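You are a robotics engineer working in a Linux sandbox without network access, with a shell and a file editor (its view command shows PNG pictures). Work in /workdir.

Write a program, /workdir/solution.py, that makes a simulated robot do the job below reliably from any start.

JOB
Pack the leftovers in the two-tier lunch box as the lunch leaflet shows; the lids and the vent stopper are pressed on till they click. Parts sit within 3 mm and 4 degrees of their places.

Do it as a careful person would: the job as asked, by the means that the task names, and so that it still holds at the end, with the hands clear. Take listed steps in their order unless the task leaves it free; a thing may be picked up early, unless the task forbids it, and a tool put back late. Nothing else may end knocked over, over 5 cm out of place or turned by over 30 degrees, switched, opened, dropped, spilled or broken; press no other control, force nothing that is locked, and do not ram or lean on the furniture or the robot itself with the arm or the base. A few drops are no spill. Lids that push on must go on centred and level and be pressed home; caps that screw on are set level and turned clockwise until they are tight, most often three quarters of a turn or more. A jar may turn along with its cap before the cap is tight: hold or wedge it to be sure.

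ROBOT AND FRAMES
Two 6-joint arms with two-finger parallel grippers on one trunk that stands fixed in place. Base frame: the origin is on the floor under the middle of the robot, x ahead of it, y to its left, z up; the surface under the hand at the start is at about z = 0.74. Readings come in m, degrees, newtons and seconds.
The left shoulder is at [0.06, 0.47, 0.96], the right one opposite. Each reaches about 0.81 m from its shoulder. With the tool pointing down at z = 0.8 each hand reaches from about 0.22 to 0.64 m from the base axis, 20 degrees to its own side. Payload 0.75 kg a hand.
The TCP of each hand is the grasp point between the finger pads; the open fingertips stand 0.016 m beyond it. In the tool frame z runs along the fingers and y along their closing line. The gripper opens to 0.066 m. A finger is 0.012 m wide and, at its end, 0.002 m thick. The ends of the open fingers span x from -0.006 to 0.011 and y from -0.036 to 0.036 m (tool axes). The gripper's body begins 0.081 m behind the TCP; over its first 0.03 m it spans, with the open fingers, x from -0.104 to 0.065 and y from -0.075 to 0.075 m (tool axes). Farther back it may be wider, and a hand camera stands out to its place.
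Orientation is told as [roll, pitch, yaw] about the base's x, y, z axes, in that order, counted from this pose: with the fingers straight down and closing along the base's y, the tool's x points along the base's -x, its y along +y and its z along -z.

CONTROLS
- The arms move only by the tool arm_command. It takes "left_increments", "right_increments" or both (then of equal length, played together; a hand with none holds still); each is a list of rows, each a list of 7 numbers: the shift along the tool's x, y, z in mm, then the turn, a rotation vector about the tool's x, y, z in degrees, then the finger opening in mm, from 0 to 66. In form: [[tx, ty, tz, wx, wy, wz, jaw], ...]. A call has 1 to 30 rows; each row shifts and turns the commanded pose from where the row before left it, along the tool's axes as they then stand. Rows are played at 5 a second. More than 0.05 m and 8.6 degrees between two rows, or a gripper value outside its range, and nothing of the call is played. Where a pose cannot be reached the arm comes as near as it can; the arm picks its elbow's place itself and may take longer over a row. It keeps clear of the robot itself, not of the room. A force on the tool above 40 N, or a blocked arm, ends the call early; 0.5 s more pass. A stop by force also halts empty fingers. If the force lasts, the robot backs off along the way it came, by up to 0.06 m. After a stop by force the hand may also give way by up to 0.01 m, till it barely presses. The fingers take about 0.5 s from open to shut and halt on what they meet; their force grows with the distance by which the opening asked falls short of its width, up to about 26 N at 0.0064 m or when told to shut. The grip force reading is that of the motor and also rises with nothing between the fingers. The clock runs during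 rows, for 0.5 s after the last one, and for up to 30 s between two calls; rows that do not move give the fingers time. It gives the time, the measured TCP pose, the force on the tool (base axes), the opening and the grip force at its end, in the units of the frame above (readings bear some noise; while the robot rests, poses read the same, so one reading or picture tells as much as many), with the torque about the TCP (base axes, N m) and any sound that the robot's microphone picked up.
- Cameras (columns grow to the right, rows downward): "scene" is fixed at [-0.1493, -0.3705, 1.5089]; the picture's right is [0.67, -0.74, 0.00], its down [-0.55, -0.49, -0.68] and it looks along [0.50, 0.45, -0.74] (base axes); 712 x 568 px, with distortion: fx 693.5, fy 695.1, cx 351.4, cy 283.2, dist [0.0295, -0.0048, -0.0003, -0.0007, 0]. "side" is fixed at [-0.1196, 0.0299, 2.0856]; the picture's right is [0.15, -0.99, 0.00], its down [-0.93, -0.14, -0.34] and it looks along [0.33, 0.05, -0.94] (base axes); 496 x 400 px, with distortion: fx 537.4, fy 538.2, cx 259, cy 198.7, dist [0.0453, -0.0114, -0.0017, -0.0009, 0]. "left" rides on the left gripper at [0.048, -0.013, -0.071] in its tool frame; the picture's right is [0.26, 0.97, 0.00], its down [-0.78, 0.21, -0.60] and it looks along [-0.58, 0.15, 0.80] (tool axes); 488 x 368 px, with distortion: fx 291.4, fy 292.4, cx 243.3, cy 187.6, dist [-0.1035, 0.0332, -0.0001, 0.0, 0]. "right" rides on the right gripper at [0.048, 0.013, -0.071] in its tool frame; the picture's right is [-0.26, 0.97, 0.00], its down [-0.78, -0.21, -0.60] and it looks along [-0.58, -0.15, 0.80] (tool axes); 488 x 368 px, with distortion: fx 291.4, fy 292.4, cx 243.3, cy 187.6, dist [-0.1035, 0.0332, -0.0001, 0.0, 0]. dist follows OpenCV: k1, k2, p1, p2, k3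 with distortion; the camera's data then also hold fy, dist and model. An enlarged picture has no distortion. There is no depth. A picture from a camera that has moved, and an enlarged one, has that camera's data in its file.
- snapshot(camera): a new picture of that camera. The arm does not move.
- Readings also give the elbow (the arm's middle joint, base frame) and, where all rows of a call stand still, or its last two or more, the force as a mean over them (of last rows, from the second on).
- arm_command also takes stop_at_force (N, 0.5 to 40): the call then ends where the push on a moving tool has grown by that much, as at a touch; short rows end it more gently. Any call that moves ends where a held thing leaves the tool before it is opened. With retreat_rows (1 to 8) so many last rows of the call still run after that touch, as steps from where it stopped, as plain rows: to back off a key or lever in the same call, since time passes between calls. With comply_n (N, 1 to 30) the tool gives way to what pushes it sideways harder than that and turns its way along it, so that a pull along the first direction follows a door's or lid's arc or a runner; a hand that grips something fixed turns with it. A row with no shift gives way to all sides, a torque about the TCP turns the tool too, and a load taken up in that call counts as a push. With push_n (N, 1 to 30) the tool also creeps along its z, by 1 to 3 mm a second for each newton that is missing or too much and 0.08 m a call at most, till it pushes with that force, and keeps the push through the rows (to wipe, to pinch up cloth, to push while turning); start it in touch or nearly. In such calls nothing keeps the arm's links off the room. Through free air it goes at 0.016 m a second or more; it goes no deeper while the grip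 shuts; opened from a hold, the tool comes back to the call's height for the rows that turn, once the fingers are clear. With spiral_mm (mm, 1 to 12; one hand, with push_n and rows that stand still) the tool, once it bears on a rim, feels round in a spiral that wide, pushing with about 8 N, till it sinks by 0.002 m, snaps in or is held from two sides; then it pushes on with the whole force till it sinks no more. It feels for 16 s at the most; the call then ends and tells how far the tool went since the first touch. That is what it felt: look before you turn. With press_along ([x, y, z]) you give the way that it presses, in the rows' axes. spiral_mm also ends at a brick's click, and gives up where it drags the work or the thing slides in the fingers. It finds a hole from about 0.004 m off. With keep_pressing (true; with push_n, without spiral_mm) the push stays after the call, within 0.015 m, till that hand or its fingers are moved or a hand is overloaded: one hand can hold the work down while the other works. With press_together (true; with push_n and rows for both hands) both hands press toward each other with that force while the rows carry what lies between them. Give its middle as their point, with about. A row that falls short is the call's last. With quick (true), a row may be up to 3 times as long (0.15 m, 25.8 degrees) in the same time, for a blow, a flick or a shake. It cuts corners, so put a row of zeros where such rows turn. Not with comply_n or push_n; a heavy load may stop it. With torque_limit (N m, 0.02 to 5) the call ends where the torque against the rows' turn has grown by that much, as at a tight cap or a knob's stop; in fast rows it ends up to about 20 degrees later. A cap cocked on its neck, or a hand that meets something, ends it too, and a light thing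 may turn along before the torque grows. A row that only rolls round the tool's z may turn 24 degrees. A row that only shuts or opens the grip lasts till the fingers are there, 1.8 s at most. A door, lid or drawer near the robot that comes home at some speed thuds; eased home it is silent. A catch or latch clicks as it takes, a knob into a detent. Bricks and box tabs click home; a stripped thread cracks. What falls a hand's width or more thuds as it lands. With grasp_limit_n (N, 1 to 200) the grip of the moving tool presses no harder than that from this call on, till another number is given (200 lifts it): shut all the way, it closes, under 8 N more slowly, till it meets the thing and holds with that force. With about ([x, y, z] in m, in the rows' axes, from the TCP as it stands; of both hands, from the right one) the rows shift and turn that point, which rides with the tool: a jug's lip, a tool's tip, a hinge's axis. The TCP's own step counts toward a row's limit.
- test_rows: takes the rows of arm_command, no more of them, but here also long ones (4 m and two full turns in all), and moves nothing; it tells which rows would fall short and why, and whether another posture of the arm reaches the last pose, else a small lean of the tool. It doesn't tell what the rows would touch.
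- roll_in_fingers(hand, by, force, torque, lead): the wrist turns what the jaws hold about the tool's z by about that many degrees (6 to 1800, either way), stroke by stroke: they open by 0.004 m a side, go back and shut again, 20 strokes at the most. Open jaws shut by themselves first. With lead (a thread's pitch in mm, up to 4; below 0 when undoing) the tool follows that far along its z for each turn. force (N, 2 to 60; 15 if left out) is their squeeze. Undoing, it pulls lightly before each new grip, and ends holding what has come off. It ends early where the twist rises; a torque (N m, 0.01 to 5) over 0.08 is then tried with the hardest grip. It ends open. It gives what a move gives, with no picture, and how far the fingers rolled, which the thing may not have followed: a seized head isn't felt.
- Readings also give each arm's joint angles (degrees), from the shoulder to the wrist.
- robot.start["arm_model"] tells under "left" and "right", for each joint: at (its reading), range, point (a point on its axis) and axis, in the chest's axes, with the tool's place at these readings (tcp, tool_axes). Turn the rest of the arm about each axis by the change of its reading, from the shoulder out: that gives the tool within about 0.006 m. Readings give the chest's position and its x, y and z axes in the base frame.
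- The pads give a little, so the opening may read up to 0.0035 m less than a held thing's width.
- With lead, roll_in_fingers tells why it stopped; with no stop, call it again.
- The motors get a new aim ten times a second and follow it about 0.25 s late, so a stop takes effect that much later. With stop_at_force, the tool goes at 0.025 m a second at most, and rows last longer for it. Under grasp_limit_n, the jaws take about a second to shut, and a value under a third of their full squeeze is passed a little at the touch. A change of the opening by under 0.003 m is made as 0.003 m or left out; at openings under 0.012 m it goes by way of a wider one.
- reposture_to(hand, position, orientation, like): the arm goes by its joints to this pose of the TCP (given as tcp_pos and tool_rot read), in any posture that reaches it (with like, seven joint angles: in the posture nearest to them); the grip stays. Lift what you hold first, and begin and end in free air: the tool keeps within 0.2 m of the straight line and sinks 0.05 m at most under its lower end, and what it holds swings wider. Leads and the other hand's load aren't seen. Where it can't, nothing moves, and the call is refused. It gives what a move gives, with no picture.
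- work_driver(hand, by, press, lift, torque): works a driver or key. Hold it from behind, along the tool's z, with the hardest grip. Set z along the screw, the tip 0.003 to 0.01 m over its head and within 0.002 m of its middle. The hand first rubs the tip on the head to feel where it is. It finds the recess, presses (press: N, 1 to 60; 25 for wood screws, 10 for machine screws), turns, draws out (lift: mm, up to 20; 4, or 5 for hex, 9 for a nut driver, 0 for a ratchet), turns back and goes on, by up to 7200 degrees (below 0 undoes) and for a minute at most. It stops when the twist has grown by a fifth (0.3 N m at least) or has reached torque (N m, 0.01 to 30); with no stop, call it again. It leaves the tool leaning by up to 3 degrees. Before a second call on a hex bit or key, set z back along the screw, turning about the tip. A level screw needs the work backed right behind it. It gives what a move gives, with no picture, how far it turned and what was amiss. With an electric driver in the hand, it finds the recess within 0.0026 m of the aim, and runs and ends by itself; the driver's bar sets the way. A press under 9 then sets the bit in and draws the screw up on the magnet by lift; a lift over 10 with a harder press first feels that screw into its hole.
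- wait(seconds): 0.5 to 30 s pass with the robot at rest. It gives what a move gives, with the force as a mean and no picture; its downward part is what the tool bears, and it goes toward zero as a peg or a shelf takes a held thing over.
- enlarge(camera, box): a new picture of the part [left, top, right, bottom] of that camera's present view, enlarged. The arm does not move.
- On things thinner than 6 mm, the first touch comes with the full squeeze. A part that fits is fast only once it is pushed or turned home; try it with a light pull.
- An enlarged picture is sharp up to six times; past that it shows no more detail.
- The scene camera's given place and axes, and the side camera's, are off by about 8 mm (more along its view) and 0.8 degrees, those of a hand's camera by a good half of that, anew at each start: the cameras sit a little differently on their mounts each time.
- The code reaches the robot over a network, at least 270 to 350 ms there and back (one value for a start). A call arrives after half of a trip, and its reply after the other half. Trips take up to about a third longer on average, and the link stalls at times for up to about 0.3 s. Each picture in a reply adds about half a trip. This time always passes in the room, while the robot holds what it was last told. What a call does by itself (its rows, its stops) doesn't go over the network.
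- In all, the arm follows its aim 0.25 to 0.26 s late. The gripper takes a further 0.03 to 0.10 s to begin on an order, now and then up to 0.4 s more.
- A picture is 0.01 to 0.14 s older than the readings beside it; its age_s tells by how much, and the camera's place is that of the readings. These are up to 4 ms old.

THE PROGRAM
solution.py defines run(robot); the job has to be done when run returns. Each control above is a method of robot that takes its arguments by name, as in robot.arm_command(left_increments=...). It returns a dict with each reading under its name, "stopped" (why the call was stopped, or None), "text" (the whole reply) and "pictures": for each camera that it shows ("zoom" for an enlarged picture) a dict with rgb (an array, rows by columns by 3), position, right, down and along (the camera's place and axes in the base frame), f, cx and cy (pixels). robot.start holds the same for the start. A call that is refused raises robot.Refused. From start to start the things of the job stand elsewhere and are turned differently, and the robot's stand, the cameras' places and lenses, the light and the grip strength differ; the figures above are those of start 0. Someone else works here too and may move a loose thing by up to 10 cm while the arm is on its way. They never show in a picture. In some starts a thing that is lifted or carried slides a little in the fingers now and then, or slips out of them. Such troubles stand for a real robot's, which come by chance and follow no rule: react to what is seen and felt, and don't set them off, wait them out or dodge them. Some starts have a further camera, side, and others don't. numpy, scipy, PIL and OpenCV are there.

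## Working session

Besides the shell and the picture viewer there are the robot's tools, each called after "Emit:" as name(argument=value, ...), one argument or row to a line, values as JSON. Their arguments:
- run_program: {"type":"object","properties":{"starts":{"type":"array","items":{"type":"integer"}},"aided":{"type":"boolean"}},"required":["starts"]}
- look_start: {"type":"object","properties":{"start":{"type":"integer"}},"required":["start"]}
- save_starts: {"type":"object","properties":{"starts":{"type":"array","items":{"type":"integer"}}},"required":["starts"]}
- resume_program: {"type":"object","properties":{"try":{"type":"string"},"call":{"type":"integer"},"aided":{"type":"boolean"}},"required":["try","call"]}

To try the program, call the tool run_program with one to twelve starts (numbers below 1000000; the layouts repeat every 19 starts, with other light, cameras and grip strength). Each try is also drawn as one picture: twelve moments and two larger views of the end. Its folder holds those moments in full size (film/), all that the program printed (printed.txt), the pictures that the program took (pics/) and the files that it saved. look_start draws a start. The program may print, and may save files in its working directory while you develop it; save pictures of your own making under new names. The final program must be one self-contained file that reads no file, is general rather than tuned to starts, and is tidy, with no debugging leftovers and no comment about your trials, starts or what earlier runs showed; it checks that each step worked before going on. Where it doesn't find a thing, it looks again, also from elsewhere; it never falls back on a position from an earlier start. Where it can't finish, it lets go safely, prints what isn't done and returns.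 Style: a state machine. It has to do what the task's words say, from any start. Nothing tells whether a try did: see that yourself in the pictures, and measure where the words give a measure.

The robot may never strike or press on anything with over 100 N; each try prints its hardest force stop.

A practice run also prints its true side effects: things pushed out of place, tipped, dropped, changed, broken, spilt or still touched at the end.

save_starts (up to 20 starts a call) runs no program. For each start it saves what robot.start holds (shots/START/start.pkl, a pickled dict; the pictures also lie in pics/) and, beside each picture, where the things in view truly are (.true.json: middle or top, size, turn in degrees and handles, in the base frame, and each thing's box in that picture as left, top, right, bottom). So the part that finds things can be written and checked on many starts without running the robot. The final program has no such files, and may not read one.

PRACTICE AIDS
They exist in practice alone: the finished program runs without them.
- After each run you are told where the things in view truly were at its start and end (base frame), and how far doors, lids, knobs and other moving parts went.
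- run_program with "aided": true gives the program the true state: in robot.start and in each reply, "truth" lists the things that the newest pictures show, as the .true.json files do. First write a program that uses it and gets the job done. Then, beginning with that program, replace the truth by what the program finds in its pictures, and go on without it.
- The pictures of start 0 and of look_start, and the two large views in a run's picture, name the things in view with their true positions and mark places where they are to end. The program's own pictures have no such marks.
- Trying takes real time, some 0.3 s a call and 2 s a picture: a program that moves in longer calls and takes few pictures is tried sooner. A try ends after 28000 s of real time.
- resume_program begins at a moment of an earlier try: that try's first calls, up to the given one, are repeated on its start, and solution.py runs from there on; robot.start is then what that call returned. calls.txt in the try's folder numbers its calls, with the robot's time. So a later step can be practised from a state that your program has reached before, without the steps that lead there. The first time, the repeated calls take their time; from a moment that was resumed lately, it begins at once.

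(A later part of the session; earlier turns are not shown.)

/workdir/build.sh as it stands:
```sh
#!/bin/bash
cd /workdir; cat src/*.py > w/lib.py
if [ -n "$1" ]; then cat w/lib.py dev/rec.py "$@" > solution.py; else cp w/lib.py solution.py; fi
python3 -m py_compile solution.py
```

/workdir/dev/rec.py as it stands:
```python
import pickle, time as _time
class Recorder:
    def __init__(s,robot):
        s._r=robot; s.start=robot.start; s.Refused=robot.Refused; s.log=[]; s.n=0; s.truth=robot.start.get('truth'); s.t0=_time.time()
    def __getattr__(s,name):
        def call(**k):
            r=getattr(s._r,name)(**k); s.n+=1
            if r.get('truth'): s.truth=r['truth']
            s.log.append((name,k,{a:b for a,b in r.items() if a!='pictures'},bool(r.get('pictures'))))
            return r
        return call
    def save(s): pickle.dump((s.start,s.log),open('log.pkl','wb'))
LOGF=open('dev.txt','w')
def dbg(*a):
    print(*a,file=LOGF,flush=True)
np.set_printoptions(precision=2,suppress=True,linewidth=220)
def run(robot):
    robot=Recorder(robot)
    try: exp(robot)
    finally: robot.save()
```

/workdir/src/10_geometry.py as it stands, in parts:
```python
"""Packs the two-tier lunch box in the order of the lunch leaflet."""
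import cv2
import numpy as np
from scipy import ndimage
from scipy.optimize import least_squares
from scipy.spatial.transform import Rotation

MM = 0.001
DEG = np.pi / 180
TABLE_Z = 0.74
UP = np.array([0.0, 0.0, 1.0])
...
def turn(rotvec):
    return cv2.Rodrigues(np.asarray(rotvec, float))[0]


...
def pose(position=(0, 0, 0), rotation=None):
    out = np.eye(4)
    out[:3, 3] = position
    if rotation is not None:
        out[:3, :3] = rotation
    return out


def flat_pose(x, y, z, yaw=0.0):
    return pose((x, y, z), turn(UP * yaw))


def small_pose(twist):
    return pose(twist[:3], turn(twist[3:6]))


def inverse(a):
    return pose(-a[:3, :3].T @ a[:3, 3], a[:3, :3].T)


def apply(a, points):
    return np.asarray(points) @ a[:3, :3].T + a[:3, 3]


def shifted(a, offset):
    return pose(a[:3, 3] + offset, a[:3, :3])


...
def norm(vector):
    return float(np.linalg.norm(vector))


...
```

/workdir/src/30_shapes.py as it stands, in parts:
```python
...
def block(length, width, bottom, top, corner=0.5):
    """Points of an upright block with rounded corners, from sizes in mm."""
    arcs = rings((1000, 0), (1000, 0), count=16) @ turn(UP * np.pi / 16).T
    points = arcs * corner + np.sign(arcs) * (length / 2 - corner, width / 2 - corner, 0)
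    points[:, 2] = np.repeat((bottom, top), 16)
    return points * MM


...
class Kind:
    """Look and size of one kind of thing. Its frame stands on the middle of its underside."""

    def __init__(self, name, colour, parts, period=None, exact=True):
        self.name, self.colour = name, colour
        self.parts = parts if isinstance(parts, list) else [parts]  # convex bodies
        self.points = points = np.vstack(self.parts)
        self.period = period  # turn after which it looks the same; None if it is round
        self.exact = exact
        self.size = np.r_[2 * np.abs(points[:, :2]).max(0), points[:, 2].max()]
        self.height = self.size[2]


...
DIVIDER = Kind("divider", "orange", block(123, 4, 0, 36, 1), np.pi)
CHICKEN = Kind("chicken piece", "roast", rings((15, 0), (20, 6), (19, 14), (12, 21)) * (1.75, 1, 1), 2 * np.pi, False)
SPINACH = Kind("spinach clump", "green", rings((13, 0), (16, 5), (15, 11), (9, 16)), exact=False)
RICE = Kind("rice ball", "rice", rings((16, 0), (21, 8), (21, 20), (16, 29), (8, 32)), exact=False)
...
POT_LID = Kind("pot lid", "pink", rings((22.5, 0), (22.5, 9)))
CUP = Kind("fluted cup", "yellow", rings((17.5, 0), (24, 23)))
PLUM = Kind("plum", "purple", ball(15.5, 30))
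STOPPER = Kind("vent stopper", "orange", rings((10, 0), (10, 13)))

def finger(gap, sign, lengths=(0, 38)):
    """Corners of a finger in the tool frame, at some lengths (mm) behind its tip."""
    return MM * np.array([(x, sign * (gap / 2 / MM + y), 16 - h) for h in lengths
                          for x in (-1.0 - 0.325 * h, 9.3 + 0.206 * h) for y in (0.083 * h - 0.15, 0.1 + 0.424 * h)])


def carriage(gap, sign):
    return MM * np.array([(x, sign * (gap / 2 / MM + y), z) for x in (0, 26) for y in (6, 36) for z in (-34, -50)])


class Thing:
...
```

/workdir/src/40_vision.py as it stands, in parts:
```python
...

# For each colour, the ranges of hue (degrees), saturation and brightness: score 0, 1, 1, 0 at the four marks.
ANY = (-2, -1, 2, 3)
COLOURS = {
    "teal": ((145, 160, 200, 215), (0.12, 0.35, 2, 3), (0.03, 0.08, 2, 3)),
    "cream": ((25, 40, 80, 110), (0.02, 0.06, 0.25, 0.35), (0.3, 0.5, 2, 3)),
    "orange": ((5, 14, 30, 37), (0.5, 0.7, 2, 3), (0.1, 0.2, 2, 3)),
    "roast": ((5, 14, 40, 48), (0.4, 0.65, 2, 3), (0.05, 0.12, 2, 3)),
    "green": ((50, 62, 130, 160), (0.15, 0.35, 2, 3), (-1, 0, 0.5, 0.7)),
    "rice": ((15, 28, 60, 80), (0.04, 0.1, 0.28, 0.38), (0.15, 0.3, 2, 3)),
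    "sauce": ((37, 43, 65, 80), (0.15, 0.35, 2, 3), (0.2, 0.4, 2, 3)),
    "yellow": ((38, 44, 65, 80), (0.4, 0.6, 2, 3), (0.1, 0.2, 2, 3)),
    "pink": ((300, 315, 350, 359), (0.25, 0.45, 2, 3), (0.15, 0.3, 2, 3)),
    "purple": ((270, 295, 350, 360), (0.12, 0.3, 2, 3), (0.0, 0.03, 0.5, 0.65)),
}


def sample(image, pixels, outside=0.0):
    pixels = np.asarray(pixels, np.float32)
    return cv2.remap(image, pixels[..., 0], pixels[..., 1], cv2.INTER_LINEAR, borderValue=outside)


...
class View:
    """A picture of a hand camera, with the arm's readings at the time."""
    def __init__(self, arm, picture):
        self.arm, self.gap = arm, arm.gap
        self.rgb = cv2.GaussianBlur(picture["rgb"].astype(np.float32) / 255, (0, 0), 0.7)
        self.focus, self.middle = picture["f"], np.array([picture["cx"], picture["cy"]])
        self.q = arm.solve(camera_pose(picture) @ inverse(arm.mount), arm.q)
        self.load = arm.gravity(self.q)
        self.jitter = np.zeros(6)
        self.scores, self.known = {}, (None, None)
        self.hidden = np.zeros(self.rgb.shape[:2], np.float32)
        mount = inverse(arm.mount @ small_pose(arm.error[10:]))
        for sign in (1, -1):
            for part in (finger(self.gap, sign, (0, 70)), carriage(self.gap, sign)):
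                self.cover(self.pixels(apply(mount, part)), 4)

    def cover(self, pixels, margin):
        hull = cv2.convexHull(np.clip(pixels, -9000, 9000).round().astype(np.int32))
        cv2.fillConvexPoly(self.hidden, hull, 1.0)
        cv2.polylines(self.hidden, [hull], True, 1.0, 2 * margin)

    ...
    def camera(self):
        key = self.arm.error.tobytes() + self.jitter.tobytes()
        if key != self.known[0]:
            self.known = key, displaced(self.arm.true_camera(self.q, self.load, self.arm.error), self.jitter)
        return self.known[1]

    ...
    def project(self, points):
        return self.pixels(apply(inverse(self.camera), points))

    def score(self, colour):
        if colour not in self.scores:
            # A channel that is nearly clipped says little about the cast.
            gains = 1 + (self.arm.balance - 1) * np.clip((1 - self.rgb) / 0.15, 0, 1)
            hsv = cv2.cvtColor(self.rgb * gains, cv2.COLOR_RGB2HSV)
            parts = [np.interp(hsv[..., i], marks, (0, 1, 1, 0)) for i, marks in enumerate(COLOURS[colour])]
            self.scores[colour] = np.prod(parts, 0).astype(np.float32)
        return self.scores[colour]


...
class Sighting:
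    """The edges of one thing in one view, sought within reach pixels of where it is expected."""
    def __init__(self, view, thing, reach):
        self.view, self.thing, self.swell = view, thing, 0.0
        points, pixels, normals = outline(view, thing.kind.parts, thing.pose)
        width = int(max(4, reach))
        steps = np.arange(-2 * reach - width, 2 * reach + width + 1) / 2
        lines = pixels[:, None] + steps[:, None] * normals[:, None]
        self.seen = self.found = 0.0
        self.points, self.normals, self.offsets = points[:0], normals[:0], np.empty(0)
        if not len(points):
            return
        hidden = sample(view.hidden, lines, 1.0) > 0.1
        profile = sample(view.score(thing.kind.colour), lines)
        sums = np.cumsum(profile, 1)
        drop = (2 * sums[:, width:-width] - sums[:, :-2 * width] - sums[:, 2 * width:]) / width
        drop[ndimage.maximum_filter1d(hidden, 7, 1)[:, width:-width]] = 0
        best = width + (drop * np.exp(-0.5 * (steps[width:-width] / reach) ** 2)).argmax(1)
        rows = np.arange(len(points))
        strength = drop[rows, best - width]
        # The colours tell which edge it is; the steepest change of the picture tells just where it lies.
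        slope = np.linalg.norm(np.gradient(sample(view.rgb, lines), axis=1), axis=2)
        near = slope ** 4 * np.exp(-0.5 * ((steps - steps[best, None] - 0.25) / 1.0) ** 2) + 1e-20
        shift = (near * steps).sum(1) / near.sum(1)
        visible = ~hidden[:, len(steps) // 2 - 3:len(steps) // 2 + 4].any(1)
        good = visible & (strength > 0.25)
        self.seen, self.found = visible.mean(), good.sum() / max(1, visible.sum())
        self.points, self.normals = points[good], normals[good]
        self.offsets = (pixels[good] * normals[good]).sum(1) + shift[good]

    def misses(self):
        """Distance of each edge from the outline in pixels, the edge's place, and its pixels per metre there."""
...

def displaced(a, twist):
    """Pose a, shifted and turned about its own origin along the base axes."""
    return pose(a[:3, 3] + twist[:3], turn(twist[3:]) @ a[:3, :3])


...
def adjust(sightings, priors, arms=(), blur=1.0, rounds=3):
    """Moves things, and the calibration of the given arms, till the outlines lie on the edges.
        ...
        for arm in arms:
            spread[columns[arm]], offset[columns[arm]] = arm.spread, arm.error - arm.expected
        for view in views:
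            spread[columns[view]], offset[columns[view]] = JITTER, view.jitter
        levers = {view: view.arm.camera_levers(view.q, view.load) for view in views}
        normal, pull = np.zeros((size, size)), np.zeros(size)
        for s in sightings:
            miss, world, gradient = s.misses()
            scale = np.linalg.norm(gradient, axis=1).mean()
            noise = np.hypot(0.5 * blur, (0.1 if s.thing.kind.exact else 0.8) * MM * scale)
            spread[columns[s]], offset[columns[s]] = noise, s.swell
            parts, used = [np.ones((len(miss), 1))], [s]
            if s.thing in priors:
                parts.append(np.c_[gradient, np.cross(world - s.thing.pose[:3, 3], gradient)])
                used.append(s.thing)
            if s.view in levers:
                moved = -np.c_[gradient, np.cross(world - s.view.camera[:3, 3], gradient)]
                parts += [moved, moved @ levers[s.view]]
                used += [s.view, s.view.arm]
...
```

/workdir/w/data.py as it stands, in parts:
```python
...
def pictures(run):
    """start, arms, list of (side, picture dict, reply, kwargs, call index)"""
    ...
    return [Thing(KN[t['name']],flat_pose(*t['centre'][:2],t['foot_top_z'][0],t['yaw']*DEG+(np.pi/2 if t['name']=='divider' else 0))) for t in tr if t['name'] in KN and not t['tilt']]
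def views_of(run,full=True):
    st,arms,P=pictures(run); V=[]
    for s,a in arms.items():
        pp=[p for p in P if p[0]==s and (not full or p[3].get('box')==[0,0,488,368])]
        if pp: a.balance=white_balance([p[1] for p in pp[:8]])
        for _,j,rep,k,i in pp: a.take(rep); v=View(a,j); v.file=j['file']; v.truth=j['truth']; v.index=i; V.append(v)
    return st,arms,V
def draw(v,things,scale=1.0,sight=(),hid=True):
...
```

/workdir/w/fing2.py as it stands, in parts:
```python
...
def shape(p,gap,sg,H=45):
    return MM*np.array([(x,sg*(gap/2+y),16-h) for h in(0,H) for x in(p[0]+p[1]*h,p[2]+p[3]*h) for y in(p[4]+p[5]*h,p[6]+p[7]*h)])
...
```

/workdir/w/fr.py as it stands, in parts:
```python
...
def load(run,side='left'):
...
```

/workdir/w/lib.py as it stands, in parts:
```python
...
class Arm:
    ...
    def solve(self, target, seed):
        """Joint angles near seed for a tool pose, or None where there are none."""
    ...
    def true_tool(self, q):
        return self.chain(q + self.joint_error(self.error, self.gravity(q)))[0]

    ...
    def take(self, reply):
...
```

View /workdir/w/a.png

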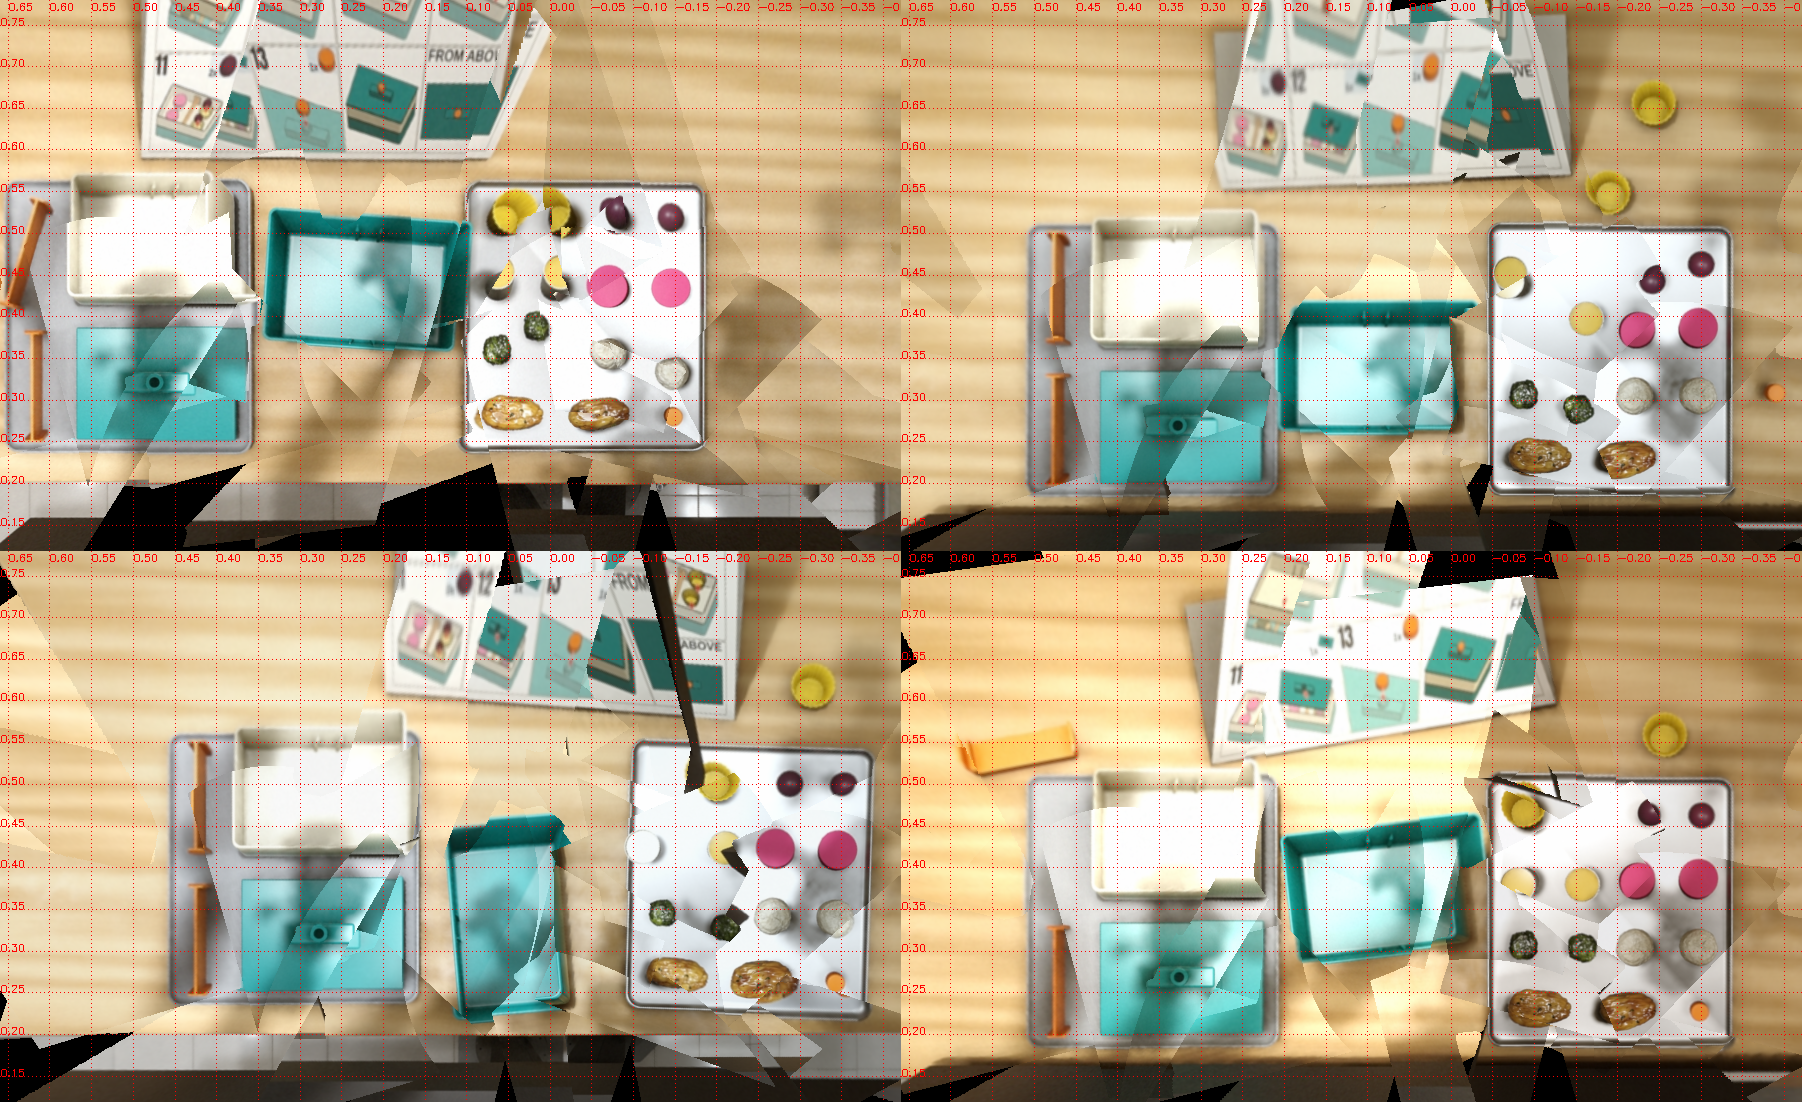

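```bash
cd /workdir
python3 - <<'E'
s=open('src/40_vision.py').read()
a=s.index("# For each colour"); b=s.index("def sample(")
s=s[:a]+'''# For each colour, the ranges of hue (degrees), saturation and brightness: score 0, 1, 1, 0 at the four marks.
ANY = (-999, -998, 998, 999)
COLOURS = {
    "teal": ((140, 160, 200, 215), (0.12, 0.35, 2, 3), (0.03, 0.08, 2, 3)),
    "cream": ((34, 39, 90, 120), (0.03, 0.08, 0.28, 0.42), (0.25, 0.4, 2, 3)),
    "orange": ((5, 14, 28, 35), (0.48, 0.62, 2, 3), (0.1, 0.2, 2, 3)),
    "roast": ((5, 18, 39, 44), (0.3, 0.66, 2, 3), (0.05, 0.12, 2, 3)),
    "green": ((45, 58, 120, 150), (0.05, 0.2, 2, 3), (0.02, 0.06, 0.55, 0.8)),
    "rice": ((28, 36, 65, 90), (0.035, 0.1, 0.28, 0.42), (0.12, 0.25, 2, 3)),
    "sauce": ((38, 43, 65, 80), (0.2, 0.42, 2, 3), (0.25, 0.45, 2, 3)),
    "yellow": ((36, 43, 62, 75), (0.45, 0.62, 2, 3), (0.08, 0.15, 2, 3)),
    "pink": ((-55, -40, -8, 2), (0.25, 0.45, 2, 3), (0.15, 0.3, 2, 3)),
    "purple": ((-70, -45, 0, 14), (0.12, 0.28, 2, 3), (0.02, 0.06, 0.5, 0.7)),
    "plain": (ANY, (-2, -1, 0.15, 0.36), (0.12, 0.25, 2, 3)),
    "black": (ANY, ANY, (-2, -1, 0.15, 0.45)),
}


'''+s[b:]
s=s.replace('''            # A channel that is nearly clipped says little about the cast.
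            gains = 1 + (self.arm.balance - 1) * np.clip((1 - self.rgb) / 0.15, 0, 1)
            hsv = cv2.cvtColor(self.rgb * gains, cv2.COLOR_RGB2HSV)
            parts = [np.interp(hsv[..., i], marks, (0, 1, 1, 0)) for i, marks in enumerate(COLOURS[colour])]
''','''            parts = [np.interp(channel, marks, (0, 1, 1, 0)) for channel, marks in zip(self.hsv, COLOURS[colour])]
''')
s=s.replace('''    def score(self''','''    @cached_property
    def hsv(self):
        # A channel that is nearly clipped says little about the cast, and bright colours come out paler.
        gains = 1 + (self.arm.balance - 1) * np.clip((1 - self.rgb) / 0.15, 0, 1)
        hue, saturation, value = cv2.split(cv2.cvtColor(self.rgb * gains, cv2.COLOR_RGB2HSV))
        return (hue + 90) % 360 - 90, saturation / (1.55 - 0.8 * value), value

    def score(self''')
a=s.index("        self.hidden = np.zeros"); b=s.index("    def cover")
s=s[:a]+'''        self.hidden = np.zeros(self.rgb.shape[:2], np.float32)

    def hide_fingers(self):
        mount = inverse(self.arm.mount @ small_pose(self.arm.error[10:]))
        for sign in (1, -1):
            for part in (finger(self.gap, sign, (0, 70)), carriage(self.gap, sign)):
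                self.cover(self.pixels(apply(mount, part)), 2)

'''+s[b:]
s=s.replace('''        self.seen = self.found = 0.0
''','''        self.seen, self.visible = 0.0, 0
''').replace('''        self.seen, self.found = visible.mean(), good.sum() / max(1, visible.sum())
''','''        self.seen, self.visible = visible.mean(), visible.sum()
''')
s=s.replace('''

def displaced(''','''
    def noise(self, gradient, blur=1.0):
        return np.hypot(0.5 * blur, self.thing.kind.roughness * np.linalg.norm(gradient, axis=1).mean())

    def agreeing(self):
        """How many of the visible places on the outline have their edge close by."""
        if not len(self.points):
            return 0
        miss, _, gradient = self.misses()
        noise = self.noise(gradient)
        return int((np.abs(miss - self.swell + np.clip(self.swell, -2 * noise, 2 * noise)) < 2.5 * noise).sum())


def displaced(''')
s=s.replace('''            scale = np.linalg.norm(gradient, axis=1).mean()
            noise = np.hypot(0.5 * blur, (0.1 if s.thing.kind.exact else 0.8) * MM * scale)
''','''            noise = s.noise(gradient, blur)
''')
s+='''

def leeway(shift, height=0.0, yaw=0.0, tilt=0.0):
    """Spread of a pose from mm and degrees."""
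    return np.r_[shift * MM, shift * MM, height * MM, tilt * DEG, tilt * DEG, yaw * DEG]


def fit(thing, views, spread, reaches=(12, 6, 3, 3)):
    """Draws a thing onto its edges; returns the share of its visible outline that fits, and how much is visible."""
    priors = {thing: (thing.pose, spread)}
    for reach in reaches:
        sightings = [Sighting(view, thing, reach) for view in views]
        adjust(sightings, priors, blur=max(1.0, reach / 3), rounds=2)
    visible = sum(s.visible for s in sightings)
    return sum(s.agreeing() for s in sightings) / max(1, visible), sum(s.seen for s in sightings)


def patches(views, kind, rest, middle, radius):
    """Places near middle where the views show a patch of a kind's colour and shape, the clearest first."""
    points = apply(rest, kind.points)
    size = np.ptp(points[:, :2], axis=0)
    cell = float(np.clip(np.sqrt(size.prod()) / 16, 2 * MM, 10 * MM))
    half = int(norm(size) / 2 / cell) + 5
    ticks = np.arange(-int(radius / cell) - half, int(radius / cell) + half + 1) * cell
    wide = np.linalg.norm(points[:, :2], axis=1)
    level = points[wide > 0.97 * wide.max(), 2]
    grid = np.stack(np.meshgrid(middle[0] + ticks, middle[1] + ticks, middle[2] + (level.mean() + level.max()) / 2),
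                    -1)[:, :, 0]
    colour, weight = np.zeros((2, *grid.shape[:2]), np.float32)
    for view in views:
        ray = view.camera[:3, 3] - grid
        steep = np.clip(3 * (ray[..., 2] / np.linalg.norm(ray, axis=2) - 0.45), 0, 1).astype(np.float32)
        pixels = view.project(grid)
        clear = steep * (1 - sample(view.hidden, pixels, 1.0))
        colour += clear * sample(view.score(kind.colour), pixels)
        weight += clear
    known = (weight > 0.05).astype(np.float32)
    colour = known * colour / np.maximum(weight, 0.05)
    yaws = np.arange(0, np.pi, max(4 * DEG, 3 * cell / size.max())) if kind.period else np.zeros(1)
    responses = []
    for yaw in yaws:
        inner = np.zeros((2 * half + 1,) * 2, np.uint8)
        corners = (points @ turn(UP * yaw).T)[:, :2] / cell + half
        cv2.fillConvexPoly(inner, cv2.convexHull(corners.round().astype(np.int32)), 1)
        ring = cv2.dilate(inner, cv2.getStructuringElement(cv2.MORPH_ELLIPSE, (9, 9))) - inner
        means = []
        for mask in (inner, ring):
            kernel = (mask / mask.sum()).astype(np.float32)
            share = cv2.filter2D(known, -1, kernel)
            means.append((cv2.filter2D(colour, -1, kernel) / np.maximum(share, 0.01), share))
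        responses.append((means[0][0] - means[1][0]) * np.clip(2 * np.minimum(means[0][1], means[1][1]) - 0.2, 0, 1))
    response = np.max(responses, 0)
    peak = (response == ndimage.maximum_filter(response, int(max(size.min(), 25 * MM) / cell) | 1)) & (response > 0.15)
    peak &= np.linalg.norm(grid[..., :2] - middle[:2], axis=2) <= radius
    order = sorted(zip(*np.nonzero(peak)), key=lambda at: -response[at])
    return [flat_pose(*grid[at][:2], middle[2], yaws[np.argmax([r[at] for r in responses])]) @ rest for at in order]
'''
open('src/40_vision.py','w').write(s)
s=open('src/30_shapes.py').read()
s=s.replace("period=None, exact=True","period=None, roughness=0.1").replace("        self.exact = exact\n","        self.roughness = roughness * MM  # how far its outline strays from the model\n").replace("2 * np.pi, False)","2 * np.pi, 0.9)").replace("exact=False","roughness=0.8")
s=s.replace('''STOPPER =''','''TRAY = Kind("tray", "plain", block(320, 290, 0, 8, 14), np.pi, 1.0)
LEAFLET = Kind("leaflet", "plain", [np.array([(0.297 * np.sin(30 * DEG) * up, y, 0.297 * np.cos(30 * DEG) * up + 0.003)
                                              for up in (0, 1) for y in (-0.21, 0.21)]),
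                                    block(190, 420, 0, 3) + (0.095, 0, 0)], 2 * np.pi, 1.0)
STOPPER =''')
open('src/30_shapes.py','w').write(s)
s=open('src/10_geometry.py').read()
s=s.replace("import cv2\n","from functools import cached_property\n\nimport cv2\n").replace("from scipy.optimize import least_squares\n","")
open('src/10_geometry.py','w').write(s)
E
cat > src/50_survey.py <<'E'


# ---------------------------------------------------------------- calibration

TABLE_MIDDLE = np.array([0.45, 0.1, TABLE_Z + 3 * MM])
TABLE_RADIUS = 0.68


def calibrate_mount(arm, pictures):
    """Finds how the camera sits on the hand from the outline of the open fingers."""
    view = View(arm, dict(pictures[-1], rgb=np.max([picture["rgb"] for picture in pictures], 0)))
    fingers = Thing(Kind("fingers", "black", [finger(arm.gap, 1), finger(arm.gap, -1)]), arm.true_tool(view.q))
    for reach in (24, 16, 8, 4, 3, 3):
        sighting = Sighting(view, fingers, reach)
        fingers.pose = arm.true_tool(view.q)
        seat, mount = view.camera, arm.mount @ small_pose(arm.error[10:])
        for _ in range(3):
            miss, world, gradient = sighting.misses()
            levers = np.kron(np.eye(2), seat[:3, :3])
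            jacobian = np.c_[-np.c_[gradient, np.cross(world - seat[:3, 3], gradient)] @ levers, np.ones(len(miss))]
            weight = 0.3 / ((max(3, reach) / 6) ** 2 + 0.5 * miss ** 2)
            firm = 1 / np.r_[arm.ERROR_SPREAD[10:], 0.3] ** 2
            step = -np.linalg.solve(jacobian.T @ (jacobian * weight[:, None]) + np.diag(firm),
                                    jacobian.T @ (weight * miss) + firm * np.r_[arm.error[10:], sighting.swell])
            arm.error = arm.error + np.r_[np.zeros(10), step[:6]]
            sighting.swell += step[6]
    arm.expected[10:] = arm.error[10:]
    arm.spread[10:] = leeway(0.2, 0.3, 0.15, 0.1)
    return sighting


def landmarks_in(view):
    """Sightings of the small things that cannot be mistaken, even with the camera's place in doubt."""
    found = []
    for kind in (POT_LID, PLUM, SPINACH, CUP):
        for where in patches([view], kind, np.eye(4), TABLE_MIDDLE, TABLE_RADIUS)[:3]:
            thing = Thing(kind, where)
            quality, seen = fit(thing, [view], leeway(10, 10), (8, 4, 3))
            if quality > 0.7 and seen > 0.6 and abs(thing.pose[2, 3] - TABLE_MIDDLE[2]) < 35 * MM:
                found.append(Sighting(view, thing, 3))
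    return found


def rough_calibration(views):
    """Calibrates the arms view by view, matching the landmarks of each with those seen before."""
    priors, sightings = {}, []
    for view in views:
        fresh = landmarks_in(view)
        for s in fresh:
            ray = s.thing.pose[:3, 3] - view.camera[:3, 3]
            s.thing.pose = shifted(s.thing.pose, ray * (TABLE_MIDDLE[2] - s.thing.pose[2, 3]) / ray[2])
        pairs = [(s, thing, (thing.pose - s.thing.pose)[:2, 3]) for s in fresh for thing in priors
                 if thing.kind is s.thing.kind and norm((thing.pose - s.thing.pose)[:2, 3]) < 55 * MM]
        votes = [[(s, thing) for s, thing, other in pairs if norm(other - shift) < 18 * MM]
                 for shift in sorted((pair[2] for pair in pairs), key=norm)]
        for s, thing in max(votes, key=len, default=[]):
            s.thing = thing
        for s in fresh:
            priors.setdefault(s.thing, (s.thing.pose, leeway(100, 2)))
        sightings += fresh
        for blur in (20, 5, 1.5):
            adjust(sightings, priors, {s.view.arm for s in sightings}, blur, 2)
    return sightings
E
./build.sh; python3 - <<'E'
s=open('/workdir/w/data.py').read()
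s=s.replace("        for _,j,rep,k,i in pp: a.take(rep); v=View(a,j);","        if pp and mount: a.take(pp[5][2]); a.fs=calibrate_mount(a,[p[1] for p in pp[:6]])\n        for _,j,rep,k,i in pp: a.take(rep); v=View(a,j); v.hide_fingers();").replace("def views_of(run,full=True)","def views_of(run,full=True,mount=True)")
open('/workdir/w/data.py','w').write(s)
E
cat > w/t1.py <<'E'
from data import *
import time
ims=[]
for run in sys.argv[1:]:
    t0=time.time(); st,arms,V=views_of(run); cal=pickle.load(open(run+'/cal.pkl','rb'))
    for s,a in arms.items(): print(s,'mount',a.error[10:13]*1e3,a.error[13:]/DEG,a.fs.agreeing(),len(a.fs.points),round(a.fs.swell,2))
    S=rough_calibration([v for v in V if v.arm.side=='right']+[v for v in V if v.arm.side=='left']); print(run,time.time()-t0,[sum(s.view is v for s in S) for v in V])
    for s,a in arms.items(): print(s,a.error[:6]/DEG,cal[s][:6]/DEG)
    T=list({s.thing for s in S}); print([(t.kind.name,sum(s.thing is t for s in S),(t.pose[:3,3]*1e3).round().tolist()) for t in T if sum(s.thing is t for s in S)<3],len(T))
    ims+=[draw(V[6],T,1,S),draw(V[9],T,1,S)]
grid(ims,4)
E
python3 w/t1.py runs/008_start{2,7,9,11,18,4} | sed 's/  */ /g'
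```

```text
left mount [-0.63 1.11 -2.81] [ 0.14 0.12 -0.19] 131 132 0.04
right mount [ 0.08 -1.05 14.93] [-0.1 0.08 -0.29] 166 166 0.02
runs/008_start2 7.052761793136597 [1, 2, 0, 0, 0, 0, 6, 1, 6, 6, 6, 6, 2, 4, 5]
left [ 0.04 -0.42 0.83 0.42 0.23 -1.17] [-0.58 0.34 -0.38 0.44 0.86 -1.5 ]
right [ 0.25 0.59 -0.69 -0.89 2.36 -0.02] [-0.16 0.83 -0.99 -1.06 2.05 -0.65]
[('fluted cup', 1, [548.0, -253.0, 743.0])] 8
left mount [1.54 0.7 3.34] [ 0. -0.29 -0.1 ] 144 146 0.13
right mount [-0.67 -2.06 1.46] [ 0.04 -0. 0.03] 142 142 0.22
runs/008_start7 6.934601545333862 [2, 5, 0, 0, 0, 0, 3, 3, 2, 5, 3, 2, 6, 1, 4]
left [ 0.66 0.41 -0.9 -0.74 -0.74 -0.33] [ 0.81 -0.99 0.79 -0.8 -1.38 0.16]
right [ 0.74 0.53 -0.67 -3.27 0.97 -0.28] [ 1.16 0.97 -1.15 -3.52 1.18 -0.32]
[('fluted cup', 2, [515.0, -17.0, 743.0]), ('fluted cup', 1, [516.0, 57.0, 743.0]), ('plum', 1, [937.0, 172.0, 743.0])] 9
left mount [-0.72 -2.24 -5.36] [ 0.5 0.05 -0.22] 128 128 0.07
right mount [0.21 1.85 8.2 ] [-0.05 0.08 0.36] 154 156 0.23
runs/008_start9 6.654465198516846 [1, 0, 0, 0, 0, 0, 7, 0, 8, 5, 7, 5, 1, 4, 4]
left [-2.92 0.45 -0.74 3.49 0.99 2.27] [-1.71 -0.34 0.34 3.44 1.09 3.93]
right [-0.26 0.24 -0.52 -0.41 -2.25 0.15] [ 1.06 -1.28 0.73 -0.59 -1.86 1.41]
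[('spinach clump', 1, [312.0, -87.0, 743.0]), ('fluted cup', 2, [572.0, -226.0, 742.0])] 9
left mount [0.23 0.58 3.03] [-0.37 -0.06 0.52] 145 145 -0.16
right mount [ 1.51 2.15 -9.58] [ 0.37 -0.04 0.13] 119 119 -0.19
runs/008_start11 5.814467906951904 [0, 0, 0, 0, 2, 1, 8, 5, 2, 7, 2, 4, 7]
left [ 1.95 -0.66 0.55 -0.42 0.22 -2.53] [ 0.06 -0.55 0.72 -0.09 -0.84 -5.75]
right [-0.88 0.21 -0.82 1.86 4.25 -2.39] [-1.97 0.86 -1.26 2.15 3.79 -3.54]
[('pot lid', 1, [482.0, -304.0, 743.0]), ('fluted cup', 2, [628.0, -205.0, 743.0])] 9
left mount [3.57 1.77 0.76] [-0.73 0.07 -0.31] 139 141 0.04
right mount [-1.58 0.73 3.54] [-0.4 1.77 -1.84] 104 115 0.26
runs/008_start18 6.858367681503296 [0, 3, 0, 0, 0, 0, 6, 0, 7, 4, 5, 5, 1, 3, 5]
left [ 1.03 1.25 -2.72 -1. 2.01 2.87] [ 0.59 -0.26 -0.14 -0.99 -0.11 1.74]
right [-0.13 -2.33 0.96 1.27 -0.75 4.44] [ 0.05 -0.8 0.79 0.72 -1.05 3.55]
[('fluted cup', 2, [611.0, -304.0, 743.0]), ('fluted cup', 1, [499.0, -193.0, 743.0])] 8
left mount [0.55 2.79 2.11] [-0.17 0.26 -0.01] 142 144 0.06
right mount [ 1.26 1.47 -6.52] [-0.18 0.23 0.17] 124 124 0.06
runs/008_start4 6.963271856307983 [1, 1, 0, 0, 0, 0, 6, 0, 8, 3, 5, 6, 1, 3, 4]
left [ 1.42 1.18 -1.33 -4.27 0.47 3.39] [ 1.41 1.13 -0.59 -4.28 -0.14 3.68]
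right [ 0.19 0.24 -0.47 -1.22 1.41 -2.78] [ 0.14 0.48 -0.69 -1.22 1.32 -2.85]
[('fluted cup', 2, [643.0, -244.0, 742.0]), ('fluted cup', 2, [542.0, -193.0, 743.0])] 8
```

```bash
cd /workdir && ls && ls src dev w runs && cat build.sh
```

```text
__pycache__
build.sh
dev
pics
runs
shots
solution.py
src
start0
w
dev:
e1.py
e2.py
e3.py
rec.py

runs:
002_start3
003_start3
004_start0
005_start0
006_start0
007_start13
007_start5
008_start11
008_start18
008_start2
008_start4
008_start7
008_start9
009_start0
009_start5
010_start0
010_start5
011_start0
011_start5
012_start0

src:
10_geometry.py
20_arm.py
30_shapes.py
40_vision.py
50_survey.py

w:
a.png
b.png
base.py
boot.py
c.png
col.py
data.py
fing.py
fing2.py
fr.py
fr2.py
fr3.py
fr4.py
fr5.py
fr6.py
fr7.py
leaf0.png
leaf1.png
leaf2.png
lib.py
mont.py
mos.py
ov.py
p10.png
p11.png
p12.png
p13.png
p2.png
p3.png
p4.png
p5.png
p6.png
p7.png
p8.png
p9.png
panel.py
panels.json
plot.py
q10.png
q11.png
q12.png
q13.png
q14.png
q2.png
q3.png
q4.png
q5.png
q6.png
q7.png
q8.png
q9.png
rect.py
study.py
study2.py
study3.py
t1.py
#!/bin/bash
cd /workdir; cat src/*.py > w/lib.py
if [ -n "$1" ]; then cat w/lib.py dev/rec.py "$@" > solution.py; else cp w/lib.py solution.py; fi
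python3 -m py_compile solution.py
```

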